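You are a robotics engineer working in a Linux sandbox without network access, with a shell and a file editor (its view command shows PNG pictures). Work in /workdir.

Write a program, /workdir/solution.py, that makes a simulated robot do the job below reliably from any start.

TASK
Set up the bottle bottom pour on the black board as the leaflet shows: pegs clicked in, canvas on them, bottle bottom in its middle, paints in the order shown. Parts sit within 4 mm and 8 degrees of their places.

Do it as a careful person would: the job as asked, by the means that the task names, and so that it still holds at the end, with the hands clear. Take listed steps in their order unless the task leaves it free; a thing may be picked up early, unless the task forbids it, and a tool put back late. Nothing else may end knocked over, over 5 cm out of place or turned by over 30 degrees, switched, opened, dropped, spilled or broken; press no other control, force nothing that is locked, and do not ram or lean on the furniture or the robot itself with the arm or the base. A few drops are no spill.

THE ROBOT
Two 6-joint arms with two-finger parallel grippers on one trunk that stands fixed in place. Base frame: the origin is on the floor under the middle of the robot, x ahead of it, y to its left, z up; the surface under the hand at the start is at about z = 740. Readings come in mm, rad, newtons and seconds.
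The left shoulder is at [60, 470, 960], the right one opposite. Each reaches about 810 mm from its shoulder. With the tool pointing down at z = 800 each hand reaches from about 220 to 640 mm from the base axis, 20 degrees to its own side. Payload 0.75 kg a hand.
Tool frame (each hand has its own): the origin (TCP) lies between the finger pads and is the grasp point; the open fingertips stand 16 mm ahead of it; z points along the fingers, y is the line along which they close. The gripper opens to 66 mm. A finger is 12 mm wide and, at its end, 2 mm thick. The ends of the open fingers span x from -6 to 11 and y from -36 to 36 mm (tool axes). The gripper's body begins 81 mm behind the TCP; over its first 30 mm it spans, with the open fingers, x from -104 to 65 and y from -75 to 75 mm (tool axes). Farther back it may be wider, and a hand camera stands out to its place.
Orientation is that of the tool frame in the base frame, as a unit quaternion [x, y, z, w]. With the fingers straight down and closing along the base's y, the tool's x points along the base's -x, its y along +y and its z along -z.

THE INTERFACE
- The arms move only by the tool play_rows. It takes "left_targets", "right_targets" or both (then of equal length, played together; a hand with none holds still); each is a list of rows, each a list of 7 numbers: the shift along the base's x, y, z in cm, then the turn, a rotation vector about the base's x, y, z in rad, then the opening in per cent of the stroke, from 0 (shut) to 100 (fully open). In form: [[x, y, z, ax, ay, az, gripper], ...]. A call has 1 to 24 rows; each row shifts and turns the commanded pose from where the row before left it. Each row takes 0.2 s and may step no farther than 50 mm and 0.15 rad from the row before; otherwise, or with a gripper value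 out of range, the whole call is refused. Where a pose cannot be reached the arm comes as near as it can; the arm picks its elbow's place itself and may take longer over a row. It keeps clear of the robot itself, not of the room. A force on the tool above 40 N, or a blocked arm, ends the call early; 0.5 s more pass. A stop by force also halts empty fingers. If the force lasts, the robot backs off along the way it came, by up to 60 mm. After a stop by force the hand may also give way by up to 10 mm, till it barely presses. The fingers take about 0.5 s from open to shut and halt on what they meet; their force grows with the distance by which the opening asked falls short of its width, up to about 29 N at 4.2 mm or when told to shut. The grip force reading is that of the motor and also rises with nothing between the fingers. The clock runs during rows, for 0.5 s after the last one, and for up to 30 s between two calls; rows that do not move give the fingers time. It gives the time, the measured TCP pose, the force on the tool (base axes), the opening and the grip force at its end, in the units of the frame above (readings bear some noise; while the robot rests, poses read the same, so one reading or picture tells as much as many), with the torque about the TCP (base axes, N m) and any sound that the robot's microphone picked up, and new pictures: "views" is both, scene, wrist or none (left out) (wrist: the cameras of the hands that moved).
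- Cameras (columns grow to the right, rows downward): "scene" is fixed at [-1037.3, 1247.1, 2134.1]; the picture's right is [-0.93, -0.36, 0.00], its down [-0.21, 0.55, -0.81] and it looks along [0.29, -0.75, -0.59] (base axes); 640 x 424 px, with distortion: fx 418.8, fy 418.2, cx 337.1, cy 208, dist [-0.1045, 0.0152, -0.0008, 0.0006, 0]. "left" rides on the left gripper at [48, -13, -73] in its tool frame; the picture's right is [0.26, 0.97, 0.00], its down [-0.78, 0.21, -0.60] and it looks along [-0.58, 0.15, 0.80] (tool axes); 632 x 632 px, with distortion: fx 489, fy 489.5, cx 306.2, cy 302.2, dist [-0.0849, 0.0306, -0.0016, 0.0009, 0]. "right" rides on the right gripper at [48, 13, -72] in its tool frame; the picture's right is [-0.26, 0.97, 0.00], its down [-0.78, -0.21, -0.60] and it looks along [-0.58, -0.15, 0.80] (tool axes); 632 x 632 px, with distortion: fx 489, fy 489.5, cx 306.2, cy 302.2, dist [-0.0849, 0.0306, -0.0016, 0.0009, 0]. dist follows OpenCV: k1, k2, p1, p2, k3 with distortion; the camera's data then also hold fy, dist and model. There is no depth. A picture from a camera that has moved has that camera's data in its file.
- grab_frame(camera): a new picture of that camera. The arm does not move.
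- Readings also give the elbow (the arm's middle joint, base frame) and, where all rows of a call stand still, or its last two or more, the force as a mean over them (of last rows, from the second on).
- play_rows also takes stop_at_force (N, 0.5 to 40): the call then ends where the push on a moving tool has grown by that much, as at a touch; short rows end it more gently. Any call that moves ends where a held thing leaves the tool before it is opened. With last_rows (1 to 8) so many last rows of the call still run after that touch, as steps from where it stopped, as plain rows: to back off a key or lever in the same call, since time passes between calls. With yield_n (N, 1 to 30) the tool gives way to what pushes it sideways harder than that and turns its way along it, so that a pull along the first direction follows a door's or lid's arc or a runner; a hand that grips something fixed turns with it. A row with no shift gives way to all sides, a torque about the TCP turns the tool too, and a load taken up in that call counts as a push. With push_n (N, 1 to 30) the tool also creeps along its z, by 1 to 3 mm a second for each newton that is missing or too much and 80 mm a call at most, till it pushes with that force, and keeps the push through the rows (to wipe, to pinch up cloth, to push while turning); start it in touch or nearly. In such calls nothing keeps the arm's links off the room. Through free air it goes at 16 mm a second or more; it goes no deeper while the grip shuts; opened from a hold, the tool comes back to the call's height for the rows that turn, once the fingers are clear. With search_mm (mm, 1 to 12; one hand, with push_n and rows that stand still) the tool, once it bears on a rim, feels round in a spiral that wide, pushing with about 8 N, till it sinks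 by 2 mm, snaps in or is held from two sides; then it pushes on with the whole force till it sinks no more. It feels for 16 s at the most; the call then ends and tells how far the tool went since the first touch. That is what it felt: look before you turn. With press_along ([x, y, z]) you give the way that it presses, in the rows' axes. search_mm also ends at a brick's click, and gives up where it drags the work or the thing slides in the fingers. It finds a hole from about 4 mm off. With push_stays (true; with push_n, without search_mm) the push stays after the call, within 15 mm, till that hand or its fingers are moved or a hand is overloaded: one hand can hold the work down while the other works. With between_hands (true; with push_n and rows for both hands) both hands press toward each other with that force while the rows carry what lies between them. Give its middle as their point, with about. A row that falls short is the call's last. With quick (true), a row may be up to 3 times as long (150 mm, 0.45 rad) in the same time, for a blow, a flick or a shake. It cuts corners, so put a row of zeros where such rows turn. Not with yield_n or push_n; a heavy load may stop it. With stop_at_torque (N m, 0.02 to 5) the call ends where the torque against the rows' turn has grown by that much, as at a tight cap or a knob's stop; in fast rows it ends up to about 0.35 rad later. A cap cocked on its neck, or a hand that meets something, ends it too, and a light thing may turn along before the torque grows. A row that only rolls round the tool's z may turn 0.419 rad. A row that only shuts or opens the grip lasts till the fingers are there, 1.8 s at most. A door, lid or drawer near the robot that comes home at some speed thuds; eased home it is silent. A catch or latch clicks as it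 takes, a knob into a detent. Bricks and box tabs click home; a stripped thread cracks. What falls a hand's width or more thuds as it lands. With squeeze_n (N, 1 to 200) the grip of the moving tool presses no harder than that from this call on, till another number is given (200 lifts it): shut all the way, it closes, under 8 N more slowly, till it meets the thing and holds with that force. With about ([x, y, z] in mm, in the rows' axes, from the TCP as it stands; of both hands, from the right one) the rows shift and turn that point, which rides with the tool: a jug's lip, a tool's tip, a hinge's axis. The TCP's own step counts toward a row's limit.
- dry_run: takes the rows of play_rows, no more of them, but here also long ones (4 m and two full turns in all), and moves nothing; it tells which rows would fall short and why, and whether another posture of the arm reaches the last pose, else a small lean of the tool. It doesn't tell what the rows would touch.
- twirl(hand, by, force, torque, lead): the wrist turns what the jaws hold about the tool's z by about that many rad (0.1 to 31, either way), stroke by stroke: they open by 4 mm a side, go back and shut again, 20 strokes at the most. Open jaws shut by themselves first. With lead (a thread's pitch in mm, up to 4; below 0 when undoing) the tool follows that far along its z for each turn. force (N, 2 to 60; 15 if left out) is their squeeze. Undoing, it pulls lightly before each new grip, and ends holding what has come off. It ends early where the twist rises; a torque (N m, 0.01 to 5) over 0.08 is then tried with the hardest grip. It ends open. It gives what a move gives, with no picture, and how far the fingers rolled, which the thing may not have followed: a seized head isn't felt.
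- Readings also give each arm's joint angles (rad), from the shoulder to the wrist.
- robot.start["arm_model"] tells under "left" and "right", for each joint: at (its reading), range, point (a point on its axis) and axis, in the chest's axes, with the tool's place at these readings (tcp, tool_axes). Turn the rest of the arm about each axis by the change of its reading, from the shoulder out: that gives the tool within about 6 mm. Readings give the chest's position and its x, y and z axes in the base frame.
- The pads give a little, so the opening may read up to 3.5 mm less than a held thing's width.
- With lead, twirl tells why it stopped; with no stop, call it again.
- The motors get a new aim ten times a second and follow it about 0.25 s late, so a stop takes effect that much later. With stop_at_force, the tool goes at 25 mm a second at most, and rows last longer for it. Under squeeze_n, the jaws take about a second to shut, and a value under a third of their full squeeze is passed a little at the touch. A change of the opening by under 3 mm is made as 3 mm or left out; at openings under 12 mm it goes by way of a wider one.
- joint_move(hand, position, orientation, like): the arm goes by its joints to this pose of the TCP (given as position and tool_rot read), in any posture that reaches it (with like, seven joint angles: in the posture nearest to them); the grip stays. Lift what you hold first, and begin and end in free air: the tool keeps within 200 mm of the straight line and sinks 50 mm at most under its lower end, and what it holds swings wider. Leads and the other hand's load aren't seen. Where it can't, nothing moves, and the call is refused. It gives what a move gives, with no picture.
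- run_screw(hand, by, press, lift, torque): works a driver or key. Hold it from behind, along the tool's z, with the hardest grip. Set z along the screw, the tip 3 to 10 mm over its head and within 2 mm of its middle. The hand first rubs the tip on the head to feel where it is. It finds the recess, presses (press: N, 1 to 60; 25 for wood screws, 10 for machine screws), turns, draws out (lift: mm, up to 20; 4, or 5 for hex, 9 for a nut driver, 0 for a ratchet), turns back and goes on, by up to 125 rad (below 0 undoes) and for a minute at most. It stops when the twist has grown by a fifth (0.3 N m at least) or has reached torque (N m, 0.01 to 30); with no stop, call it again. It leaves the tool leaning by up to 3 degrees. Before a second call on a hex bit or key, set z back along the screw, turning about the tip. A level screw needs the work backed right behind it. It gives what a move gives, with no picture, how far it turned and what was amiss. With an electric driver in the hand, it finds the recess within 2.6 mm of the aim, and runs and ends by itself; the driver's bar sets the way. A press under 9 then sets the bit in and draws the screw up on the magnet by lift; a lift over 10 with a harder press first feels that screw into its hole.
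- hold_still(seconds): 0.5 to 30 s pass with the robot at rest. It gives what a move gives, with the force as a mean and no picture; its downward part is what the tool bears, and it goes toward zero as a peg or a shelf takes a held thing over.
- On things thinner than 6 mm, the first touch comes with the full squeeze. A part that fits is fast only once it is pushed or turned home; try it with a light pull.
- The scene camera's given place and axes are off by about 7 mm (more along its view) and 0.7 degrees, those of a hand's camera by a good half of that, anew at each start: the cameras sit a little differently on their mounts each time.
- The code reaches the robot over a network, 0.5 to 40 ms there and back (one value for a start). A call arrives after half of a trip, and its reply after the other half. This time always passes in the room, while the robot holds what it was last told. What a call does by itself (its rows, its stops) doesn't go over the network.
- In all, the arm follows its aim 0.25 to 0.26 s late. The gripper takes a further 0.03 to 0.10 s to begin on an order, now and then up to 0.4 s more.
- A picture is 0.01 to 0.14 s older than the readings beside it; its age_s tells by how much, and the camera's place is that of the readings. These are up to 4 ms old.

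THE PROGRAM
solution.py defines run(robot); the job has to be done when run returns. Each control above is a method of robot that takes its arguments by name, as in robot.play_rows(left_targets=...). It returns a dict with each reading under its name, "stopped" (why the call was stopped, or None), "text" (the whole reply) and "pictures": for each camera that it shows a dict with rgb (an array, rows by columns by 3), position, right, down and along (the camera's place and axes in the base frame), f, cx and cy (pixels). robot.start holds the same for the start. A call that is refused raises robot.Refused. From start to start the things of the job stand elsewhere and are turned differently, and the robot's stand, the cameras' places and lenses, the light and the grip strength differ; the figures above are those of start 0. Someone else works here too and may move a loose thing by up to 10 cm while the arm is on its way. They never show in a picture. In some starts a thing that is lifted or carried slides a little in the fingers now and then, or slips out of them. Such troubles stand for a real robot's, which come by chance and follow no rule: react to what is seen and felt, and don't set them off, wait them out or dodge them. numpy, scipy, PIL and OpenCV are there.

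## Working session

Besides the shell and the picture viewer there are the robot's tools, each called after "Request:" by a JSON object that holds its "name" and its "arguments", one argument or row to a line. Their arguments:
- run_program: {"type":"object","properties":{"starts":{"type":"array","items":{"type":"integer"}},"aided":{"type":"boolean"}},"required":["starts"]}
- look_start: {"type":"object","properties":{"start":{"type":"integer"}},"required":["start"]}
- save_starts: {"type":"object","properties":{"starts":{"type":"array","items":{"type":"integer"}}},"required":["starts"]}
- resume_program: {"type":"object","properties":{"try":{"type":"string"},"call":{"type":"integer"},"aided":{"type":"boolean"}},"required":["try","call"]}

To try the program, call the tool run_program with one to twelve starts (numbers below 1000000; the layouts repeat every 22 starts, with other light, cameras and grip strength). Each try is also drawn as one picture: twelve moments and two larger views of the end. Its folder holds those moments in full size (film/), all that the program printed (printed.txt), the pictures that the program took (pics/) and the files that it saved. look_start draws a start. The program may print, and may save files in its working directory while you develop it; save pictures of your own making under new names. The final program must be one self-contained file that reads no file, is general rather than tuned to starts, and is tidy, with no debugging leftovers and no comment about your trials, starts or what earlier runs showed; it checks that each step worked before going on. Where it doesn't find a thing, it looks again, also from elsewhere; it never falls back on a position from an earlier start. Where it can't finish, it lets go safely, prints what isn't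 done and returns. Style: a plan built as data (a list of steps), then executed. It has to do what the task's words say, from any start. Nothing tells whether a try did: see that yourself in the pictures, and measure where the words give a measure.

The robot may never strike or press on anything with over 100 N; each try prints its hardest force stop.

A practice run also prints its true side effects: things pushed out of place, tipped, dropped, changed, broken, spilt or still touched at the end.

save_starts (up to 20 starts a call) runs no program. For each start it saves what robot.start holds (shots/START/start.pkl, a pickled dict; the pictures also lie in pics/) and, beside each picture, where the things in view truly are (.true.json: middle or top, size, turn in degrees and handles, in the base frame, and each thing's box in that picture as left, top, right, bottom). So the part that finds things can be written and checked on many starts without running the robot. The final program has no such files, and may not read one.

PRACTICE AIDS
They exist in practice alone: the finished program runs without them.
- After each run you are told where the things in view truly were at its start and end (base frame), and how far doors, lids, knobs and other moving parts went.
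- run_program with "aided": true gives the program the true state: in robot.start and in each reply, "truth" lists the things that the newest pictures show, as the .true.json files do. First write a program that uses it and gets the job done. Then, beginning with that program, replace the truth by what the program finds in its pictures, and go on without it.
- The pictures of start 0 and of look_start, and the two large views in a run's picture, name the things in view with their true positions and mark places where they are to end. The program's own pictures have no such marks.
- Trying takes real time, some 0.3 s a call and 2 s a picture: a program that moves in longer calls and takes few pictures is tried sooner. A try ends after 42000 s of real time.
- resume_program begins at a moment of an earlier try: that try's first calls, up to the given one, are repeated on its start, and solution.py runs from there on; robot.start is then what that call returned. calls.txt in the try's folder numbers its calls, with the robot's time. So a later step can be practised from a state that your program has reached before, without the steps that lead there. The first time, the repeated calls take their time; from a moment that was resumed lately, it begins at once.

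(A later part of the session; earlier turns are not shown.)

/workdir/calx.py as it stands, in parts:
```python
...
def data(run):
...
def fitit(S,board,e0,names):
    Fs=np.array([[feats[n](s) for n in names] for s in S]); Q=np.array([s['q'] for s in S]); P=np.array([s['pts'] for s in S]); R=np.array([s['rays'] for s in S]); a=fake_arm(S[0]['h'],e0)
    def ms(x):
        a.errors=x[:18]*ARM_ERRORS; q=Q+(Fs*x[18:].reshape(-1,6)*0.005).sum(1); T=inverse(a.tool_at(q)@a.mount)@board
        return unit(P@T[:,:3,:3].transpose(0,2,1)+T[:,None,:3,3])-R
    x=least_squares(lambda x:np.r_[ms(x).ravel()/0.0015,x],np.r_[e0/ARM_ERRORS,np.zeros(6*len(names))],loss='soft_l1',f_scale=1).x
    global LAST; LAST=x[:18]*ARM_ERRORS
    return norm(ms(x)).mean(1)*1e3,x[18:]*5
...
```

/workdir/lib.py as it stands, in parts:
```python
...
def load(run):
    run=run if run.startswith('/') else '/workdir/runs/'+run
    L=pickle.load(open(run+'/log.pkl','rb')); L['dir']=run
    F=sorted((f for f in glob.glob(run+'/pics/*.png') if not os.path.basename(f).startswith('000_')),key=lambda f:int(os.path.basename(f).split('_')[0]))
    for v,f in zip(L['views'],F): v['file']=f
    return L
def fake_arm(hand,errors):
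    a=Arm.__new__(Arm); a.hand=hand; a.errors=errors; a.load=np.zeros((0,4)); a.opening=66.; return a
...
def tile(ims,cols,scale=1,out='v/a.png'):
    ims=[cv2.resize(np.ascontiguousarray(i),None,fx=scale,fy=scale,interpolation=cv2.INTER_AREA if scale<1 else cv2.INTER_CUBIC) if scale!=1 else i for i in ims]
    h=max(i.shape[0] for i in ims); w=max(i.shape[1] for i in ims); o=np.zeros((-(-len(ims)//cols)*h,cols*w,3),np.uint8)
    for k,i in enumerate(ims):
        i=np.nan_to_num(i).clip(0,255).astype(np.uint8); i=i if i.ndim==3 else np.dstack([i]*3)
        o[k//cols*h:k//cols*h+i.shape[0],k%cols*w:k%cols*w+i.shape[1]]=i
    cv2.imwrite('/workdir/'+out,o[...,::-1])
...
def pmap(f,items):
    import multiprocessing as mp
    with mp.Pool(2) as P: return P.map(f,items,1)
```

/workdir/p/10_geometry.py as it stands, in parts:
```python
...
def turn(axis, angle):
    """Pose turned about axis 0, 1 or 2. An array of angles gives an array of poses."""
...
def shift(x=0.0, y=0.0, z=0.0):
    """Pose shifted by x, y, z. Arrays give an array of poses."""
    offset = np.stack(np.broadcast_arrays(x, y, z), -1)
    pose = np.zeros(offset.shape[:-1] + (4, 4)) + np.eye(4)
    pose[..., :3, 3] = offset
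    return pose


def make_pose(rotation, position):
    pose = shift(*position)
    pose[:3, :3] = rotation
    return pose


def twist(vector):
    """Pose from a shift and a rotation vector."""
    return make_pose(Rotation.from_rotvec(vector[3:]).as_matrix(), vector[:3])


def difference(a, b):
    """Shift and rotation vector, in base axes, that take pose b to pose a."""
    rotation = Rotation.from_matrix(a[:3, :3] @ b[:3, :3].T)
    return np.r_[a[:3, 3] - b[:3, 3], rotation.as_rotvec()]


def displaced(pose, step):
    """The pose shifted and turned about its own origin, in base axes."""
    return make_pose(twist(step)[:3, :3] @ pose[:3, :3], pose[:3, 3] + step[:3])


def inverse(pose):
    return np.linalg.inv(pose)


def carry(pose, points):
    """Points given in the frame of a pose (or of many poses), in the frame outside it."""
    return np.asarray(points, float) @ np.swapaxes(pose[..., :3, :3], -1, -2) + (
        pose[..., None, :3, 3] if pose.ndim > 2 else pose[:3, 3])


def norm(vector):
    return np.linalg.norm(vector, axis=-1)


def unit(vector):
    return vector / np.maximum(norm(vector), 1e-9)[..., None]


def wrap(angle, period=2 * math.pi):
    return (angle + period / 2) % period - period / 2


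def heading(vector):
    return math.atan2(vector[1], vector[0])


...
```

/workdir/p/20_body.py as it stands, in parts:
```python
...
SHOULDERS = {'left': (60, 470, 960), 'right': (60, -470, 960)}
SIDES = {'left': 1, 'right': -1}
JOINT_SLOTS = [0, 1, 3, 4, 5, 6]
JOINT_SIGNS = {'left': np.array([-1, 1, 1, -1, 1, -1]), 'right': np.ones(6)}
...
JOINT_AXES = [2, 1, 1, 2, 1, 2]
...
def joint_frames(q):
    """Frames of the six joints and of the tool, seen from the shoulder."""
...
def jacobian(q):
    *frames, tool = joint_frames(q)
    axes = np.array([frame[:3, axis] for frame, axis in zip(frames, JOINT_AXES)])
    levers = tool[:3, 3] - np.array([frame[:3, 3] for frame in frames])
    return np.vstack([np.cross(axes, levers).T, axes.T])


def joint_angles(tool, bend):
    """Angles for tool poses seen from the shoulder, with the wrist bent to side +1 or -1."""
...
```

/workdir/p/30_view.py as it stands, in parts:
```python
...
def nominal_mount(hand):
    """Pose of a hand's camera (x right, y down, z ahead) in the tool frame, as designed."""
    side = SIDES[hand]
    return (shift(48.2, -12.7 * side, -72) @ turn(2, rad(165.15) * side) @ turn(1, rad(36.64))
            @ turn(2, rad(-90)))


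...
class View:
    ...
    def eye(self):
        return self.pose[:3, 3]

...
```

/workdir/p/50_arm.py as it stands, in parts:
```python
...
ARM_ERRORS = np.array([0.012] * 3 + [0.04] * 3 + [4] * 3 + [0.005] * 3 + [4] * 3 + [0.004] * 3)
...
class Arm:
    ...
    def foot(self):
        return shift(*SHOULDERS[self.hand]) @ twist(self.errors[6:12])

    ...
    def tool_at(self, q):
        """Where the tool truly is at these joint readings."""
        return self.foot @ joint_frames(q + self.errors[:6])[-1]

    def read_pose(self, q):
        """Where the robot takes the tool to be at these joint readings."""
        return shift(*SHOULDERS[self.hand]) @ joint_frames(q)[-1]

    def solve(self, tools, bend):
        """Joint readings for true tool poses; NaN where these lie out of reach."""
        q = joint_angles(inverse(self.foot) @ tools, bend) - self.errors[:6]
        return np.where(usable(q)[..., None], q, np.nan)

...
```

```bash
cd /workdir && cat > t3.py <<'E'
from calx import *
import calx
for run,h in (('014_start43','left'),):
    L=load(run); V=[v for v in L['views'] if v['hand']==h]; a=fake_arm(h,L['errors'][h])
    for i in (18,24,38,39,35,23,17,13,1,2,3,4,5):
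        v=V[i]; r=L['log'][v['call']-2][2]; q=np.array(r[h+'_joint angles'])[JOINT_SLOTS]*JOINT_SIGNS[h]
        pose=make_pose(Rotation.from_quat(r[h+'_tool_rot']).as_matrix(),r[h+'_position']); d=difference(pose,a.read_pose(q))
        m=v['meta']; cam=make_pose(np.array([m['right'],m['down'],m['along']]).T,m['position']); d2=difference(cam,a.read_pose(v['q'])@nominal_mount(h))
        print(i,q,d[:3],d[3:]*1e3,'cam',d2[:3],d2[3:]*1e3,r[h+'_joint angles'][2],np.array(r[h+'_elbow'])-carry(shift(*SHOULDERS[h]),joint_frames(q)[2][:3,3]))
E
OMP_NUM_THREADS=1 python t3.py | sed 's/  */ /g'| cut -c1-260 
```

```text
18 [-0.85 0.35 1.88 1.72 0.08 0.63] [-0.72 -0.19 0.13] [-1.41 0.86 -2.22] cam [ 0.66 0.63 -0.01] [0.91 0.98 0.88] 0.0 [-0.85 0. 0.14]
24 [-0.85 0.35 1.89 -1.41 -0.09 -2.52] [0.11 0.23 0.99] [-2.67 1.03 1.74] cam [0.58 0.55 0.17] [ 1.81 0.6 -0.45] 0.0 [-0.17 0.33 0.44]
38 [-1.1 1.02 0.56 0.55 1.33 1.83] [-0.26 0.16 0.33] [ 0.6 1.65 -0.07] cam [0.71 0.09 0.04] [ 1.11 0.48 -0.41] 0.0 [ 0.21 -0.06 -0.17]
39 [-0.6 1.04 0.52 -0.71 1.84 0.15] [-0.5 -0.02 0.32] [ 0.35 -0.55 -0.03] cam [0.73 0.67 0.27] [0.73 0.55 1.43] 0.0 [0.16 0.45 0.11]
35 [-1.08 0.81 0.5 0.31 1.93 0.7 ] [-0.16 0.36 0.32] [-1.07 -1.34 0.63] cam [ 0.74 0.29 -0.02] [0.28 0.44 0.66] 0.0 [-0.27 0.53 0.38]
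23 [-1.09 0.35 1.88 -1.76 0.09 -0.07] [-0.45 0.33 -0.08] [-0.31 0.38 0.28] cam [ 0.85 0.59 -0.06] [1.11 1.57 1.41] 0.0 [-0.52 0.38 -0.18]
17 [-0.52 0.74 1.27 1.85 -0.87 1.24] [-0.23 0.54 0.72] [ 0.17 -1.22 0.6 ] cam [ 0.99 0.46 -0.12] [1.36 1.21 0.94] 0.0 [0.07 0.84 0.9 ]
13 [-0.77 0.16 1.96 0.21 0.09 2.19] [-0.34 0.25 0.07] [-2.04 1.04 1.62] cam [ 0.79 0.82 -0. ] [1.39 0.57 0.2 ] 0.0 [ 0.24 -0.11 -0.08]
1 [-0.76 0.3 1.57 -0.57 1.17 -0.03] [-0.17 0.02 0.11] [-1.56 0.17 -0.31] cam [ 0.47 0.5 -0.2 ] [ 1.24 -0.46 0.84] 0.0 [-0.18 -0.37 -0.38]
2 [-0.75 0.54 1.09 -0.63 1.46 -0.54] [0.14 0.28 0.74] [ 0.36 -2.08 2.34] cam [0.85 0.54 0.31] [-0.11 0.79 1.73] 0.0 [-0.72 0.71 0.12]
3 [-1.12 0.64 1.09 -0.01 1.26 -0.64] [0.93 0.39 0.78] [-1.79 -2.03 2.28] cam [ 0.75 0.28 -0.02] [ 0.5 -0.23 0.08] 0.0 [-0.37 0.31 0.01]
4 [-1.18 0.7 1.01 0.64 1.38 1.02] [0.03 0.65 0.31] [0.78 0.73 0.91] cam [0.52 0.37 0.03] [0.56 0.69 0.2 ] 0.0 [-0.03 0.11 0.78]
5 [-0.77 0.78 0.85 -0.14 1.52 0.94] [0.13 0.23 0.37] [-1.97 -0.38 0.65] cam [0.76 0.47 0.13] [ 1.33 -0.01 1.6 ] 0.0 [0.16 0.23 0.42]
```

```bash
cd /workdir && cat > t3.py <<'E'
from calx import *
import calx
def ik_near(T,Q):
    A=joint_angles(T,1); B=joint_angles(T,-1); A=Q+wrap(A-Q); B=Q+wrap(B-Q)
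    return np.nan_to_num(np.where((abs(A-Q).sum(1)<abs(B-Q).sum(1))[:,None],A,B),nan=.3)
def job(arg):
    run,h=arg
    S,board,E=data(run); S=[s for s in S if s['h']==h]; Q=np.array([s['q'] for s in S]); P=np.array([s['pts'] for s in S]); R=np.array([s['rays'] for s in S]); a=fake_arm(h,E[h]); o=[]
    J=np.array([jacobian(q) for q in Q]); T0=joint_frames(Q)[-1]
    def m0(x): return a.tool_at(Q)
    def lin(x): return a.foot@np.array([displaced(t,j@a.errors[:6]) for t,j in zip(T0,J)])
    def pre(x): return a.tool_at(ik_near(twist(x[:6]*[3,3,3,.005,.005,.005])@T0,Q))
    def post(x): return a.tool_at(ik_near(T0@twist(x[:6]*[3,3,3,.01,.01,.01]),Q))
    def both(x): return a.tool_at(ik_near(twist(x[:6]*[3,3,3,.005,.005,.005])@T0@twist(x[6:]*[3,3,3,.01,.01,.01]),Q))
    for model in (m0,lin,pre,post,both):
        def ms(x):
            a.errors=x[:18]*ARM_ERRORS; T=inverse(model(x[18:])@a.mount)@board
            return unit(P@T[:,:3,:3].transpose(0,2,1)+T[:,None,:3,3])-R
        x=least_squares(lambda x:np.r_[ms(x).ravel()/0.0015,x],np.r_[E[h]/ARM_ERRORS,np.zeros(12)],loss='soft_l1',f_scale=1).x; m=norm(ms(x)).mean(1)*1e3
        o.append('%s %s %-5s mean %.2f max %.1f %s %s'%(run[-2:],h[0],model.__name__,m.mean(),m.max(),x[:18].round(1),x[18:].round(1) if model in(pre,post,both) else ''))
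    return '\n'.join(o)
for o in pmap(job,[(r,h) for r in ('014_start43','014_start34') for h in SIDES]): print(o)
E
OMP_NUM_THREADS=1 python t3.py | sed 's/  */ /g'| cut -c1-260 
```

```text
43 l m0 mean 2.63 max 11.0 [-0.5 0.4 0.3 1.8 1. 0.5 0.4 -0.8 0.5 1. -0.2 -0.2 1.4 -2. -1.7 -0.8 0.3 0.1] 
43 l lin mean 2.67 max 13.3 [-0.8 0.7 0.1 1.8 1. 1.1 0.7 -0.4 0.6 0.9 -0.7 0.1 1.2 -2.4 -1.8 -0.4 0.2 -7.5] 
43 l pre mean 2.10 max 13.2 [-0.5 0.3 0.2 1.8 1. 0.5 -1.4 -0.1 1.1 0.1 -1.4 -0.2 1.4 -2. -1.6 -0.5 0.1 0.1] [ 2.7 -0.7 -0.8 1. 1.3 -0.2 0. 0. 0. 0. 0. 0. ]
43 l post mean 2.43 max 13.3 [-0.4 0.4 0.3 1.9 1. 0.4 0.3 -0.8 0.5 0.8 0.1 -0.1 2.5 -2.3 -4.6 -0.3 4.5 0.1] [-1.9 0.4 3.6 -0.1 -1.7 0.1 0. 0. 0. 0. 0. 0. ]
43 l both mean 1.97 max 14.1 [-0.5 0.3 0.3 1.8 1. 0.4 -2.3 0.1 2.2 -2.1 -0.1 -0.2 0.9 -1.6 -1.8 -1.3 1. 0.1] [ 3.8 -0.9 -2.4 3.1 -0.1 -0.2 0.7 -0.4 0.3 0.3 -0.4 0.1]
43 r m0 mean 0.60 max 1.5 [ 2. -0.1 -0.3 -1.2 -0.5 -1.4 -0.4 0.8 -0.1 -0.5 0.7 0.4 0.1 0. -1.1 -0.6 -0.6 -0.1] 
43 r lin mean 0.71 max 2.0 [ 0. -0.1 -0.3 -1.2 -0.5 -1.2 -0.4 0.7 -0.1 -0.5 0.7 5.3 0.1 -0.2 -1. -0.7 -0.7 -2.6] 
43 r pre mean 0.56 max 1.2 [ 1.9 -0.1 -0.3 -1.2 -0.5 -1.4 0.4 0.8 -0.2 -0.8 0.3 0.4 0.1 0. -1.1 -0.6 -0.6 -0.1] [-1. -0.1 0.1 0.2 0.4 0.4 0. 0. 0. 0. 0. 0. ]
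43 r post mean 0.60 max 1.3 [ 2. -0.1 -0.3 -1.2 -0.5 -1.4 -0.3 0.8 -0.1 -0.5 0.7 0.4 0. -0.1 -1.3 -0.2 -0.3 -0.1] [ 0. 0.1 0.2 -0.1 -0.1 -0.2 0. 0. 0. 0. 0. 0. ]
43 r both mean 0.55 max 1.2 [ 1.9 -0.1 -0.2 -1.2 -0.5 -1.4 0.7 0.8 -0. -0.3 0. 0.4 -0.1 -0.1 -0.7 -1.1 -0.6 -0.1] [-1.3 0. -0.1 -0.3 0.7 0.4 0.2 0. -0.5 0.2 -0. -0.2]
34 l m0 mean 0.63 max 1.5 [ 0.5 0.4 -0.4 -0.2 -0.2 -1.2 0. 0.4 -0. 0.1 -0.4 0.2 -1. -0. -0.1 1.6 0.9 -0.1] 
34 l lin mean 0.62 max 1.4 [ 0.6 0.4 -0.4 -0.2 -0.2 -1.2 0. 0.4 -0. 0. -0.4 0. -1. -0. -0.1 1.6 0.9 0. ] 
34 l pre mean 0.61 max 1.4 [ 0.5 0.4 -0.4 -0.2 -0.2 -1.2 0.8 0.5 0.1 0. -0.1 0.2 -1. -0. -0.1 1.6 0.9 -0.1] [-1. -0.2 -0.2 0. -0.3 0.2 0. 0. 0. 0. 0. 0. ]
34 l post mean 0.62 max 1.4 [ 0.5 0.4 -0.4 -0.2 -0.2 -1.2 0. 0.4 -0. 0.1 -0.4 0.2 -0.9 -0.2 -0.2 0.1 0.8 -0.1] [-0.1 0.1 0.2 0.6 0. -0.2 0. 0. 0. 0. 0. 0. ]
34 l both mean 0.61 max 1.4 [ 0.5 0.4 -0.4 -0.2 -0.2 -1.2 0.5 0.4 -0.1 0.1 -0.2 0.2 -0.9 -0.1 -0.2 0.3 0.6 -0.1] [-0.7 0.1 0. -0.1 -0.2 0.2 -0.1 -0. 0.1 0.5 0.1 -0.2]
34 r m0 mean 1.29 max 8.2 [-0.5 0.6 -0.1 1.1 -1. 0.2 0. -0.4 -0. 0.1 -1.5 -0.2 0.1 -0.7 0.8 -0.2 -1.3 0. ] 
34 r lin mean 1.51 max 9.0 [-0. 0.4 -0.1 1.1 -1. 0.6 -0.3 -0.2 0. -0.1 -1.2 -1.8 0.1 -0.9 0.8 0.1 -1.2 -5. ] 
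34 r pre mean 0.72 max 1.8 [-0.5 0.8 -0.2 1.1 -1. 0.1 1.8 -0.1 0.1 0.5 -0.4 -0.2 0.1 -0.7 0.8 0.1 -1.2 0. ] [-2.6 -0.3 -0.2 0. -1. -0.2 0. 0. 0. 0. 0. 0. ]
34 r post mean 1.10 max 3.3 [-0.5 0.7 -0.2 1.1 -1. 0.1 -0. -0.4 0. 0.2 -1.4 -0.2 1.8 -0. -0.3 -0.2 2.2 0. ] [-2.6 -1. 1.2 0.1 -1.4 0. 0. 0. 0. 0. 0. 0. ]
34 r both mean 0.70 max 1.7 [-0.5 0.8 -0.2 1.1 -1. 0.1 1.8 -0.1 0.1 0.5 -0.9 -0.2 0.5 -0.5 0.6 -0.3 0. 0. ] [-2.6 -0.3 -0.3 0.1 -0.6 -0.2 -0.6 -0.3 0.1 0.2 -0.5 0. ]
```

```bash
cd /workdir && cat > t4.py <<'E'
from calx import *
def ik_near(T,Q):
    A=joint_angles(T,1); B=joint_angles(T,-1); A=Q+wrap(A-Q); B=Q+wrap(B-Q)
    return np.nan_to_num(np.where((abs(A-Q).sum(1)<abs(B-Q).sum(1))[:,None],A,B),nan=.3)
run,h='014_start43','left'
S,board,E=data(run); S=[s for s in S if s['h']==h]; Q=np.array([s['q'] for s in S]); P=np.array([s['pts'] for s in S]); R=np.array([s['rays'] for s in S]); a=fake_arm(h,E[h]); o=[]
T0=joint_frames(Q)[-1]; keep=abs(Q[:,4])>0.15
def pre(x): return a.tool_at(ik_near(twist(x[:6]*[5,5,5,.008,.008,.008])@T0,Q))
def post(x): return a.tool_at(ik_near(T0@twist(x[:6]*[3,3,3,.01,.01,.01]),Q))
def both(x): return a.tool_at(ik_near(twist(x[:6]*[5,5,5,.008,.008,.008])@T0@twist(x[6:]*[3,3,3,.01,.01,.01]),Q))
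for model in (pre,post,both):
    def ms(x):
        a.errors=x[:18]*ARM_ERRORS; T=inverse(model(x[18:])@a.mount)@board
        return unit(P@T[:,:3,:3].transpose(0,2,1)+T[:,None,:3,3])-R
    x=least_squares(lambda x:np.r_[ms(x)[keep].ravel()/0.0015,x],np.r_[E[h]/ARM_ERRORS,np.zeros(12)],loss='soft_l1',f_scale=1).x; m=norm(ms(x)).mean(1)*1e3
    print(model.__name__,m[keep].mean().round(2),x.round(1)); print(m.round(1),m[~keep])
print(Q[:,2].round(1)); print(Q[:,4].round(1))
E
OMP_NUM_THREADS=1 python t4.py | sed 's/  */ /g'| cut -c1-300 
```

```text
pre 1.42 [-0.5 0.6 0.2 1.8 1. 0.4 -1. 0. -0.1 -0.7 -3. -0.2 1.4 -2. -1.7 -0.3 0.2 0.1 1.4 -0.4 0.5 0.9 1.7 -0.3 0. 0. 0. 0. 0. 0. ]
[ 0.9 0.5 1.2 1.4 1.6 1.5 0.5 0.6 1. 0.3 0.9 1.7 0.9 1. 1.1 0.4 1.2 2.9 22.3 1.3 0.4 0.5 0.9 14. 3.4 1.2 0.9 0.7 1.7 0.6 1.1 1.1 1.8 1.5 2.7 3.6 1.2 0.7 3.8
 8.2 2.3 0.4 0.8 0.8 1.3] [ 0.98 22.25 14.02 3.39]
post 2.03 [-0.5 0.7 0.3 1.8 1. 0.4 0.5 -0.8 0.5 0.7 -0.4 -0.2 1.5 -2. -2.2 0.6 2.1 0.1 -0.3 0.1 0.3 -0.5 -0.7 0.1 0. 0. 0. 0. 0. 0. ]
[ 0.5 0.6 1.6 1.1 0.9 2.4 1.6 1.2 1.4 0.6 0.7 2.1 2.9 0.8 1.1 0.8 2.5 5.1 11.5 1.1 2.6 2.8 0.2 10.5 9.3 3. 1.2 0.3 2.4 0.9 2.4 1.1 3.4 1.6 3. 5.9 2.9 0.9 5.9
 5.6 3.6 1.5 1.8 0.7 1.3] [ 0.83 11.53 10.5 9.31]
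both 1.4 [-0.5 0.5 0.3 1.9 1. 0.4 -1.5 0.1 0.1 -0.5 -1.1 -0.2 1.3 -1.7 -2.5 -1.1 0. 0.1 1.8 -0.5 0.3 0.7 0.6 -0.3 0.3 -0.5 1.1 0.3 0.1 0.1]
[ 0.7 0.8 1.4 1.6 1.5 1.8 0.8 0.6 0.9 0.4 1. 1.5 1. 0.9 1.1 0.5 1.3 1.6 22.8 1.1 0.4 0.6 0.7 13.1 3.8 1.4 0.7 0.7 1.5 0.6 1.4 1.4 1. 1.1 2.3 4.1 2.1 0.6 3.9
 7.2 2. 0.5 0.7 1.3 1.7] [ 0.92 22.8 13.12 3.85]
[1.5 1.6 1.1 1.1 1. 0.9 0.9 1.1 1.5 1.7 1.7 1.6 1.8 2. 1.9 2. 1.5 1.3 1.9 2.2 1.8 2. 1.8 1.9 1.9 1.9 2.3 1.4 1.3 1.6 2.2 1.3 0.9 1. 0.6 0.5 0.7 0.7 0.6 0.5 0.7 1.3 1.5 1.2 1.2]
[ 0.8 1.2 1.5 1.3 1.4 1.5 1.1 0.9 0.7 0.6 1.2 1.2 0.3 0.1 -0.4 -0.8 -1.4 -0.9 0.1 0.8 0.4 -0.3 -0.5 0.1 -0.1 -0.8 -0.7 0.6 0.7 0.7 0.8 1.5 1.2 0.9 1.2 1.9 1.9 1.5 1.3
 1.8 -1.5 -0.9 -1.4 0.7 1. ]
```

```bash
cd /workdir && cat > t4.py <<'E'
from calx import *
import calx
def ik_near(T,Q):
    A=joint_angles(T,1); B=joint_angles(T,-1); A=Q+wrap(A-Q); B=Q+wrap(B-Q)
    return np.nan_to_num(np.where((abs(A-Q).sum(1)<abs(B-Q).sum(1))[:,None],A,B),nan=.3)
run,h='014_start43','left'
S,board,E=data(run); S=[s for s in S if s['h']==h]; Q=np.array([s['q'] for s in S])
good=(abs(Q[:,4])>0.35)&(Q[:,2]>0.95)
m,x=fitit([s for s,g in zip(S,good) if g],board,E[h],['none']); print(good.sum(),m.mean(),m.max(),calx.LAST/ARM_ERRORS); a=fake_arm(h,calx.LAST)
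for i in np.argsort(Q[:,2]-5*(abs(Q[:,4])<.35))[:22]:
    s=S[i]; T=a.tool_at(s['q'])
    r=least_squares(lambda d:np.r_[(unit(carry(inverse(displaced(T,d*[1,1,1,1e-3,1e-3,1e-3])@a.mount)@board,s['pts']))-s['rays']).ravel()*1e3],np.zeros(6)).x
    Tt=displaced(T,r*[1,1,1,1e-3,1e-3,1e-3]); qp=ik_near((inverse(a.foot)@Tt)[None],(s['q']+a.errors[:6])[None])[0]; R=turn(2,-s['q'][0])[:3,:3]
    print(i,s['q'].round(2),'err(rad,tan,z)',(R@r[:3]).round(1),(R@r[3:]).round(0),'dq',((qp-s['q']-a.errors[:6])*1e3).round(0))
E
OMP_NUM_THREADS=1 python t4.py | sed 's/  */ /g'| cut -c1-300 
```

```text
29 1.4718113472203291 4.165625995549645 [-0.64 0.09 0.56 1.81 1.02 0.43 0.79 -0.77 0.22 1.22 -0.42 -0.23 1.43 -2.01 -1.75 -0.39 0.14 0.07]
12 [-1.18 0.22 1.77 0.97 0.27 2.75] err(rad,tan,z) [-0.2 -0. -0.7] [-3. 3. -2.] dq [ 2. 0. 0. -17. -3. 16.]
18 [-0.85 0.35 1.88 1.72 0.08 0.63] err(rad,tan,z) [ 0.6 -0.5 0.5] [ -7. -11. 1.] dq [ 0. 1. 4. 128. 1. -135.]
23 [-1.09 0.35 1.88 -1.76 0.09 -0.07] err(rad,tan,z) [0.1 0.1 0.4] [ 1. -8. -1.] dq [ 0. -0. 4. -87. 2. 89.]
24 [-0.85 0.35 1.89 -1.41 -0.09 -2.52] err(rad,tan,z) [ 0.4 -0.5 0.6] [-1. -9. -4.] dq [ 0. -0. 4. 274. -1. -272.]
13 [-0.77 0.16 1.96 0.21 0.09 2.19] err(rad,tan,z) [-0.2 -1.1 -0.6] [-2. 0. -4.] dq [ -0. 0. 1. -27. -2. 27.]
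21 [-1.26 0.18 2.05 -0.88 -0.25 -1.34] err(rad,tan,z) [-0.2 0.4 -0. ] [-1. 0. -0.] dq [ 1. -0. 1. 4. 1. -4.]
35 [-1.08 0.81 0.5 0.31 1.93 0.7 ] err(rad,tan,z) [-2.8 0. -1.1] [-8. -2. 6.] dq [ 3. -28. 54. -13. -25. -16.]
39 [-0.6 1.04 0.52 -0.71 1.84 0.15] err(rad,tan,z) [-2.3 0.3 -1. ] [ 4. -2. 7.] dq [ 0. -30. 60. 8. -29. 14.]
38 [-1.1 1.02 0.56 0.55 1.33 1.83] err(rad,tan,z) [-2. -0.4 -0.1] [-4. -0. 2.] dq [ 0. -15. 29. -2. -10. -10.]
34 [-1. 0.76 0.58 -0.22 1.25 -2.13] err(rad,tan,z) [-1.2 0.9 -0.5] [-4. -0. 5.] dq [ 2. -13. 25. -3. -13. -2.]
37 [-1.57 1.02 0.69 1.32 1.47 2.05] err(rad,tan,z) [-0.7 0.4 1. ] [-3. -0. 0.] dq [ 1. -6. 6. -3. -1. -0.]
40 [-1.57 1.03 0.7 -1.82 -1.48 -1.09] err(rad,tan,z) [-0.3 0.7 1.3] [ 0. -1. 1.] dq [ 1. -3. 2. 0. 1. 0.]
36 [-1.42 0.87 0.72 0.69 1.88 0.31] err(rad,tan,z) [-1.1 0.1 0.4] [-5. -1. 2.] dq [ 2. -6. 8. -5. -2. -2.]
5 [-0.77 0.78 0.85 -0.15 1.52 0.94] err(rad,tan,z) [-0.3 0. -0.2] [ 0. -1. 4.] dq [ 0. -3. 6. 0. -4. -4.]
32 [-0.56 0.91 0.85 -1.11 1.24 -1.54] err(rad,tan,z) [-0.2 0.4 -0.6] [ 3. -1. 4.] dq [-0. -5. 10. 1. -7. 3.]
6 [-0.6 0.68 0.93 -0.3 1.06 2.63] err(rad,tan,z) [-0.4 -0.2 -0.5] [ 1. -1. 3.] dq [-1. -3. 7. 3. -6. -3.]
33 [-0.87 0.8 1. -0.58 0.93 -1.49] err(rad,tan,z) [-0.4 0.5 -0.1] [-1. -1. 3.] dq [ 1. -3. 7. -1. -5. -0.]
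4 [-1.18 0.7 1.01 0.63 1.38 1.02] err(rad,tan,z) [-0.5 0.5 0.4] [-3. -1. 0.] dq [ 2. -4. 4. -3. -2. 1.]
3 [-1.12 0.64 1.09 -0.01 1.26 -0.64] err(rad,tan,z) [-0.4 -0.1 0.4] [-1. -1. 1.] dq [ 0. -3. 3. -0. -1. -1.]
2 [-0.75 0.54 1.09 -0.63 1.46 -0.54] err(rad,tan,z) [0.1 0.3 0.2] [-1. -0. 3.] dq [ 1. -1. 2. -1. -2. -1.]
7 [-1. 0.49 1.12 0.36 0.87 2.56] err(rad,tan,z) [-0.2 0.5 -0.5] [-3. 0. -1.] dq [ 2. -1. 2. -5. -2. 3.]
44 [-1.51 0.69 1.18 1.19 1. 2.54] err(rad,tan,z) [-0.1 0.6 0.9] [-3. 0. -1.] dq [ 2. -2. -0. -4. -2. 4.]
```

```bash
cd /workdir && cat > t4.py <<'E'
from calx import *
def jac(Q):
    *F,T=joint_frames(Q); ax=np.stack([f[:,:3,k] for f,k in zip(F,JOINT_AXES)],1); lv=T[:,None,:3,3]-np.stack([f[:,:3,3] for f in F],1)
    return np.concatenate([np.cross(ax,lv),ax],2).transpose(0,2,1),T
def job(arg):
    run,h=arg
    S,board,E=data(run); S=[s for s in S if s['h']==h]; Q=np.array([s['q'] for s in S]); P=np.array([s['pts'] for s in S]); R=np.array([s['rays'] for s in S]); a=fake_arm(h,E[h]); o=[]
    for mode in ('first','after','implicit'):
      for tool in (0,1):
        def model(x):
            d=a.errors[:6]; W=np.array([1e-3]*3+[np.exp(x[13]/2)*.5]*3); lam=np.exp(x[12])*.02; q0=Q+d*(mode!='first'); dq=0
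            for it in range(3 if mode=='implicit' else 1):
                J,T=jac(q0+dq); f=x[:6]*[5,5,5,.008,.008,.008]; c=x[6:12]*[3,3,3,.01,.01,.01]*tool
                xi=np.c_[f[:3]+np.cross(f[3:],T[:,:3,3])+T[:,:3,:3]@c[:3],f[3:]+T[:,:3,:3]@c[3:]]*W; J=J*W[:,None]
                dq=np.linalg.solve(J.transpose(0,2,1)@J+lam**2*np.eye(6),(J.transpose(0,2,1)@xi[...,None]))[...,0]
            return a.tool_at(Q+dq)
        def ms(x):
            a.errors=x[:18]*ARM_ERRORS; T=inverse(model(x[18:])@a.mount)@board
            return unit(P@T[:,:3,:3].transpose(0,2,1)+T[:,None,:3,3])-R
        best=[]
        for sg in (1,-1):
            x0=np.r_[E[h]/ARM_ERRORS,np.zeros(14)]; x0[18]=sg
            r=least_squares(lambda x:np.r_[ms(x).ravel()/0.0015,x],x0,loss='soft_l1',f_scale=1,max_nfev=40); best.append((r.cost,r.x))
        x=min(best,key=lambda b:b[0])[1]; m=norm(ms(x)).mean(1)*1e3
        o.append('%s %s %-5s%d mean %.2f max %.1f F1 %s F2 %s'%(run[-2:],h[0],mode,tool,m.mean(),m.max(),x[6:12].round(1),x[18:].round(1)))
    return '\n'.join(o)
for o in pmap(job,[('014_start43','left'),('014_start34','right')]): print(o)
E
OMP_NUM_THREADS=1 python t4.py | sed 's/  */ /g'| cut -c1-300 
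```

```text
43 l first0 mean 1.11 max 8.8 F1 [-2.4 0.5 0.5 -0.2 3. -0.2] F2 [ 2.7 -1.1 -0.2 1. -1.7 -0.4 0. -0. 0. 0. -0. -0. -1.3 -3.6]
43 l first1 mean 1.04 max 10.3 F1 [-2.1 0.8 0.3 1. 2.5 -0.2] F2 [ 2.4 -1.3 -0. 0.3 -1.4 -0.3 -0.3 -0.3 0.3 0.1 -0.1 -5.8 -1.4 -3.7]
43 l after0 mean 1.71 max 7.0 F1 [ 4.1 -5.1 -1.4 5.4 -2.5 -0.2] F2 [-2.8 3.3 1.2 -2.6 1.8 0.1 -0. -0. -0. -0. 0. 0. 0.1 1.3]
43 l after1 mean 1.48 max 8.2 F1 [ 4.7 -4.9 -3.3 10.6 -1.7 -0.2] F2 [-3.1 3.2 2.6 -5.9 1.1 -0.1 -2. -0.2 4.7 0.7 -0.3 0.9 0.1 2.9]
43 l implicit0 mean 1.97 max 5.3 F1 [ 0.2 1. 2. 8.6 -0.1 -0.3] F2 [ 0.5 -1.7 -1.7 -4.8 0.1 1.1 0. -0. -0. -0. 0. 0. 0.6 2.7]
43 l implicit1 mean 1.83 max 5.0 F1 [ 0.2 1.6 3.4 1.3 -5.4 -0.2] F2 [ 0.4 -2.2 -2.9 -0.2 3.4 -0.1 -1.4 -0.7 -1. 0.2 -1.8 2.4 0.5 1.6]
34 r first0 mean 0.61 max 1.2 F1 [ 1.7 0.1 0.1 0.9 -0.3 -0.2] F2 [-1.5 -0.3 -0.1 -0.2 -0.7 -0.2 0. -0. 0. -0. 0. 0. -0.7 1.5]
34 r first1 mean 0.60 max 1.1 F1 [ 1.7 0.1 0.1 0.5 -0.6 -0.2] F2 [-1.5 -0.3 -0.1 0. -0.5 -0.2 -0.2 0. 0. -0.1 -0.1 0.1 -0.7 0.8]
34 r after0 mean 1.13 max 4.2 F1 [ 1.5 0.3 1.3 1. -0.6 -0.2] F2 [-1.3 -0.5 -1.1 -0.4 -0.6 -0.2 0. -0. -0. -0. 0. -0. -0.5 1.1]
34 r after1 mean 0.95 max 2.0 F1 [ 1.5 3. 0.3 0.8 0.7 -0.2] F2 [-1.2 -2.7 -0.3 -0.5 -1.4 -0. 0.8 0.3 -1. -0.4 -0.8 -4.9 0.1 3.4]
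34 r implicit0 mean 1.22 max 4.0 F1 [ 1.1 -0.9 -1.2 0.7 2.2 -0.2] F2 [-1. 0.5 0.9 -0.2 -2.3 -0.3 0. 0. 0. 0. 0. -0. -0.6 1.6]
34 r implicit1 mean 1.02 max 2.6 F1 [-0.3 -0.5 1.1 1.2 -2.4 -0.4] F2 [ 0.2 0.3 -1.1 -0.6 0.5 3. -0.2 0.1 -1.6 0. -0.8 -1.1 1.2 3.6]
```

```bash
cd /workdir && cat > t4.py <<'E'
from calx import *
def jac(Q):
    *F,T=joint_frames(Q); ax=np.stack([f[:,:3,k] for f,k in zip(F,JOINT_AXES)],1); lv=T[:,None,:3,3]-np.stack([f[:,:3,3] for f in F],1)
    return np.concatenate([np.cross(ax,lv),ax],2).transpose(0,2,1),T
def job(arg):
    run,mode,lam,w=arg
    S0,board,E=data(run); D=[]
    for h in SIDES:
        S=[s for s in S0 if s['h']==h]; D.append((fake_arm(h,E[h]),np.array([s['q'] for s in S]),np.array([s['pts'] for s in S]),np.array([s['rays'] for s in S])))
    JT=[jac(d[1]) for d in D]; W=np.array([1e-3]*3+[w]*3)
    PI=[np.linalg.solve((J*W[:,None]).transpose(0,2,1)@(J*W[:,None])+lam**2*np.eye(6),(J*W[:,None]).transpose(0,2,1))*W for J,T in JT]
    def ms(x):
        o=[]; b=displaced(board,np.r_[x[-3:-1]*10,0,0,0,x[-1]/20])
        for k,(a,Q,P,R) in enumerate(D):
            e=x[k*24:k*24+18]*ARM_ERRORS*np.r_[np.ones(6),2*np.ones(6),np.ones(6)]; f=e[6:12].copy(); T=JT[k][1]; c=x[k*24+18:k*24+24]*[3,3,3,.01,.01,.01]
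            if mode=='m0': a.errors=e; dq=0
            else:
                e[6:12]=0; a.errors=e
                xi=np.c_[f[:3]+np.cross(f[3:],T[:,:3,3]),np.tile(f[3:],(len(Q),1))]
                if mode=='tool': xi=xi+np.c_[T[:,:3,:3]@c[:3],T[:,:3,:3]@c[3:]]
                if mode=='const': xi=np.tile(f,(len(Q),1))
                if mode=='both': xi=xi+c*[1,1,1,0,0,0]*T[:,:3,3].repeat(2,1)[:,[0,2,4,0,0,0]]/500
                dq=(PI[k]@xi[...,None])[...,0]
            T=inverse(a.tool_at(Q+dq)@a.mount)@b; o.append(unit(P@T[:,:3,:3].transpose(0,2,1)+T[:,None,:3,3])-R)
        return o
    x0=np.r_[E['left']/ARM_ERRORS,np.zeros(6),E['right']/ARM_ERRORS,np.zeros(9)]
    x=least_squares(lambda x:np.r_[np.concatenate(ms(x)).ravel()/0.0015,x[:-3]],x0,loss='soft_l1',f_scale=1,max_nfev=30).x; M=[norm(m).mean(1)*1e3 for m in ms(x)]
    b=displaced(board,np.r_[x[-3:-1]*10,0,0,0,x[-1]/20])
    return '%s %s %.3f %.1f '%(run[-2:],mode,lam,w)+' '.join('mean %.2f med %.2f max %.1f F %s'%(m.mean(),np.median(m),m.max(),x[k*24+6:k*24+12].round(1)) for k,m in enumerate(M))+' board %s %.1f'%(b[:2,3].round(1),np.degrees(heading(b[:,0])))
for o in pmap(job,[(r,)+m for r in('014_start43','014_start34') for m in (('m0',.01,1),('foot',.001,1),('foot',.01,1),('foot',.01,.2),('foot',.003,.1),('foot',.03,1),('tool',.01,1),('const',.01,1),('both',.01,1))]): print(o)
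E
OMP_NUM_THREADS=1 python t4.py | sed 's/  */ /g'| cut -c1-300 
```

```text
43 m0 0.010 1.0 mean 2.63 med 1.81 max 11.0 F [ 0.3 -0.4 0.3 0.5 -0.1 -0.3] mean 0.60 med 0.57 max 1.5 F [-0.3 0.4 -0.1 -0.3 0.4 0.9] board [438. -48.8] -91.9
43 foot 0.001 1.0 mean 1.58 med 0.98 max 15.9 F [ 1.3 -0.6 -0.3 0.3 -0.2 -0.7] mean 0.56 med 0.52 max 1.2 F [-0.4 0.1 -0.1 -0.2 0.4 0.7] board [440.2 -54. ] -92.3
43 foot 0.010 1.0 mean 1.59 med 0.91 max 17.0 F [ 1.3 -0.6 -0.2 0.5 -0. -0.6] mean 0.55 med 0.54 max 1.1 F [-0.5 0.1 -0. -0.3 0.4 0.7] board [439.6 -53.9] -92.3
43 foot 0.010 0.2 mean 1.18 med 0.69 max 11.0 F [ 1.4 -0.7 0. 0.7 0.1 -0.8] mean 0.58 med 0.54 max 1.3 F [-0.4 0.1 -0. -0.3 0.4 0.6] board [440.2 -54.2] -92.3
43 foot 0.003 0.1 mean 1.31 med 0.83 max 12.9 F [ 1.3 -0.6 -0.1 0.5 -0.1 -0.8] mean 0.57 med 0.53 max 1.3 F [-0.4 0.1 -0.1 -0.3 0.4 0.6] board [440. -53.9] -92.3
43 foot 0.030 1.0 mean 2.02 med 1.37 max 13.8 F [ 1.2 -0.6 -0.4 0.2 0. 0.2] mean 0.60 med 0.56 max 1.7 F [-0.2 0.1 -0.1 -0.3 0.3 1.5] board [440.5 -52.1] -92.2
43 tool 0.010 1.0 mean 1.53 med 0.91 max 18.3 F [ 1.3 -0.6 -0.2 0.4 0. -0.7] mean 0.53 med 0.49 max 1.2 F [-0.7 0.1 -0. -0.3 0.4 0.6] board [438.7 -54.5] -92.4
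43 const 0.010 1.0 mean 1.65 med 0.97 max 16.4 F [ 1.3 -0.6 -0.3 0.1 0.1 0.1] mean 0.61 med 0.58 max 1.3 F [-0.4 0.1 -0.2 -0.1 0.1 -0.1] board [439.9 -53.6] -92.3
43 both 0.010 1.0 mean 1.57 med 0.84 max 16.9 F [ 1.2 -0.5 -0.2 0.3 -0.1 -0.7] mean 0.55 med 0.54 max 1.1 F [-0.5 0.1 -0. -0.3 0.4 0.7] board [439.6 -53.8] -92.3
34 m0 0.010 1.0 mean 0.63 med 0.59 max 1.5 F [ 0. 0.2 -0. 0. -0.2 0.3] mean 1.29 med 1.06 max 8.2 F [-0. -0.2 -0. 0.1 -0.7 -0.3] board [450.8 2.9] -89.7
34 foot 0.001 1.0 mean 0.62 med 0.56 max 1.5 F [-0.3 0.1 -0. 0. -0.2 0.1] mean 0.65 med 0.55 max 1.6 F [-0.9 -0.2 -0.1 0.2 -0.7 -0.5] board [446.3 0.8] -90.0
34 foot 0.010 1.0 mean 0.61 med 0.55 max 1.5 F [-0.4 0.2 -0. 0. -0.2 0.2] mean 0.62 med 0.56 max 1.2 F [-1. -0.2 -0.1 0.3 -0.7 -0.4] board [445.8 0.9] -90.0
34 foot 0.010 0.2 mean 0.63 med 0.58 max 1.5 F [ 0. 0.1 -0. 0. -0.2 0. ] mean 0.80 med 0.60 max 6.9 F [-0.9 -0.2 -0.1 0.3 -0.7 -0.6] board [447.7 -0.7] -90.1
34 foot 0.003 0.1 mean 0.63 med 0.54 max 1.4 F [-0.2 0.1 -0. 0. -0.2 0.1] mean 0.73 med 0.57 max 4.3 F [-1. -0.2 -0.1 0.3 -0.7 -0.6] board [446.7 0.2] -90.0
34 foot 0.030 1.0 mean 0.64 med 0.63 max 1.5 F [ 0. 0.1 0. 0. -0.2 0.5] mean 0.92 med 0.80 max 3.2 F [-0.8 -0.2 0. 0.2 -0.7 0.2] board [448.6 0.2] -90.1
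34 tool 0.010 1.0 mean 0.61 med 0.55 max 1.4 F [-0.3 0.1 -0. 0. -0.2 0.2] mean 0.60 med 0.55 max 1.2 F [-0.9 -0.2 -0. 0.2 -0.7 -0.4] board [446.1 0.7] -90.0
34 const 0.010 1.0 mean 0.63 med 0.58 max 1.5 F [-0.5 0. 0. -0.1 -0.1 0. ] mean 0.75 med 0.72 max 1.6 F [-1.1 -0.2 0.1 0.1 -0.2 -0.1] board [444.7 -0. ] -90.0
34 both 0.010 1.0 mean 0.60 med 0.57 max 1.5 F [-0.5 0.2 0. 0. -0.2 0.2] mean 0.61 med 0.56 max 1.2 F [-1. -0.2 -0.1 0.3 -0.7 -0.4] board [445.7 1.1] -89.9
```

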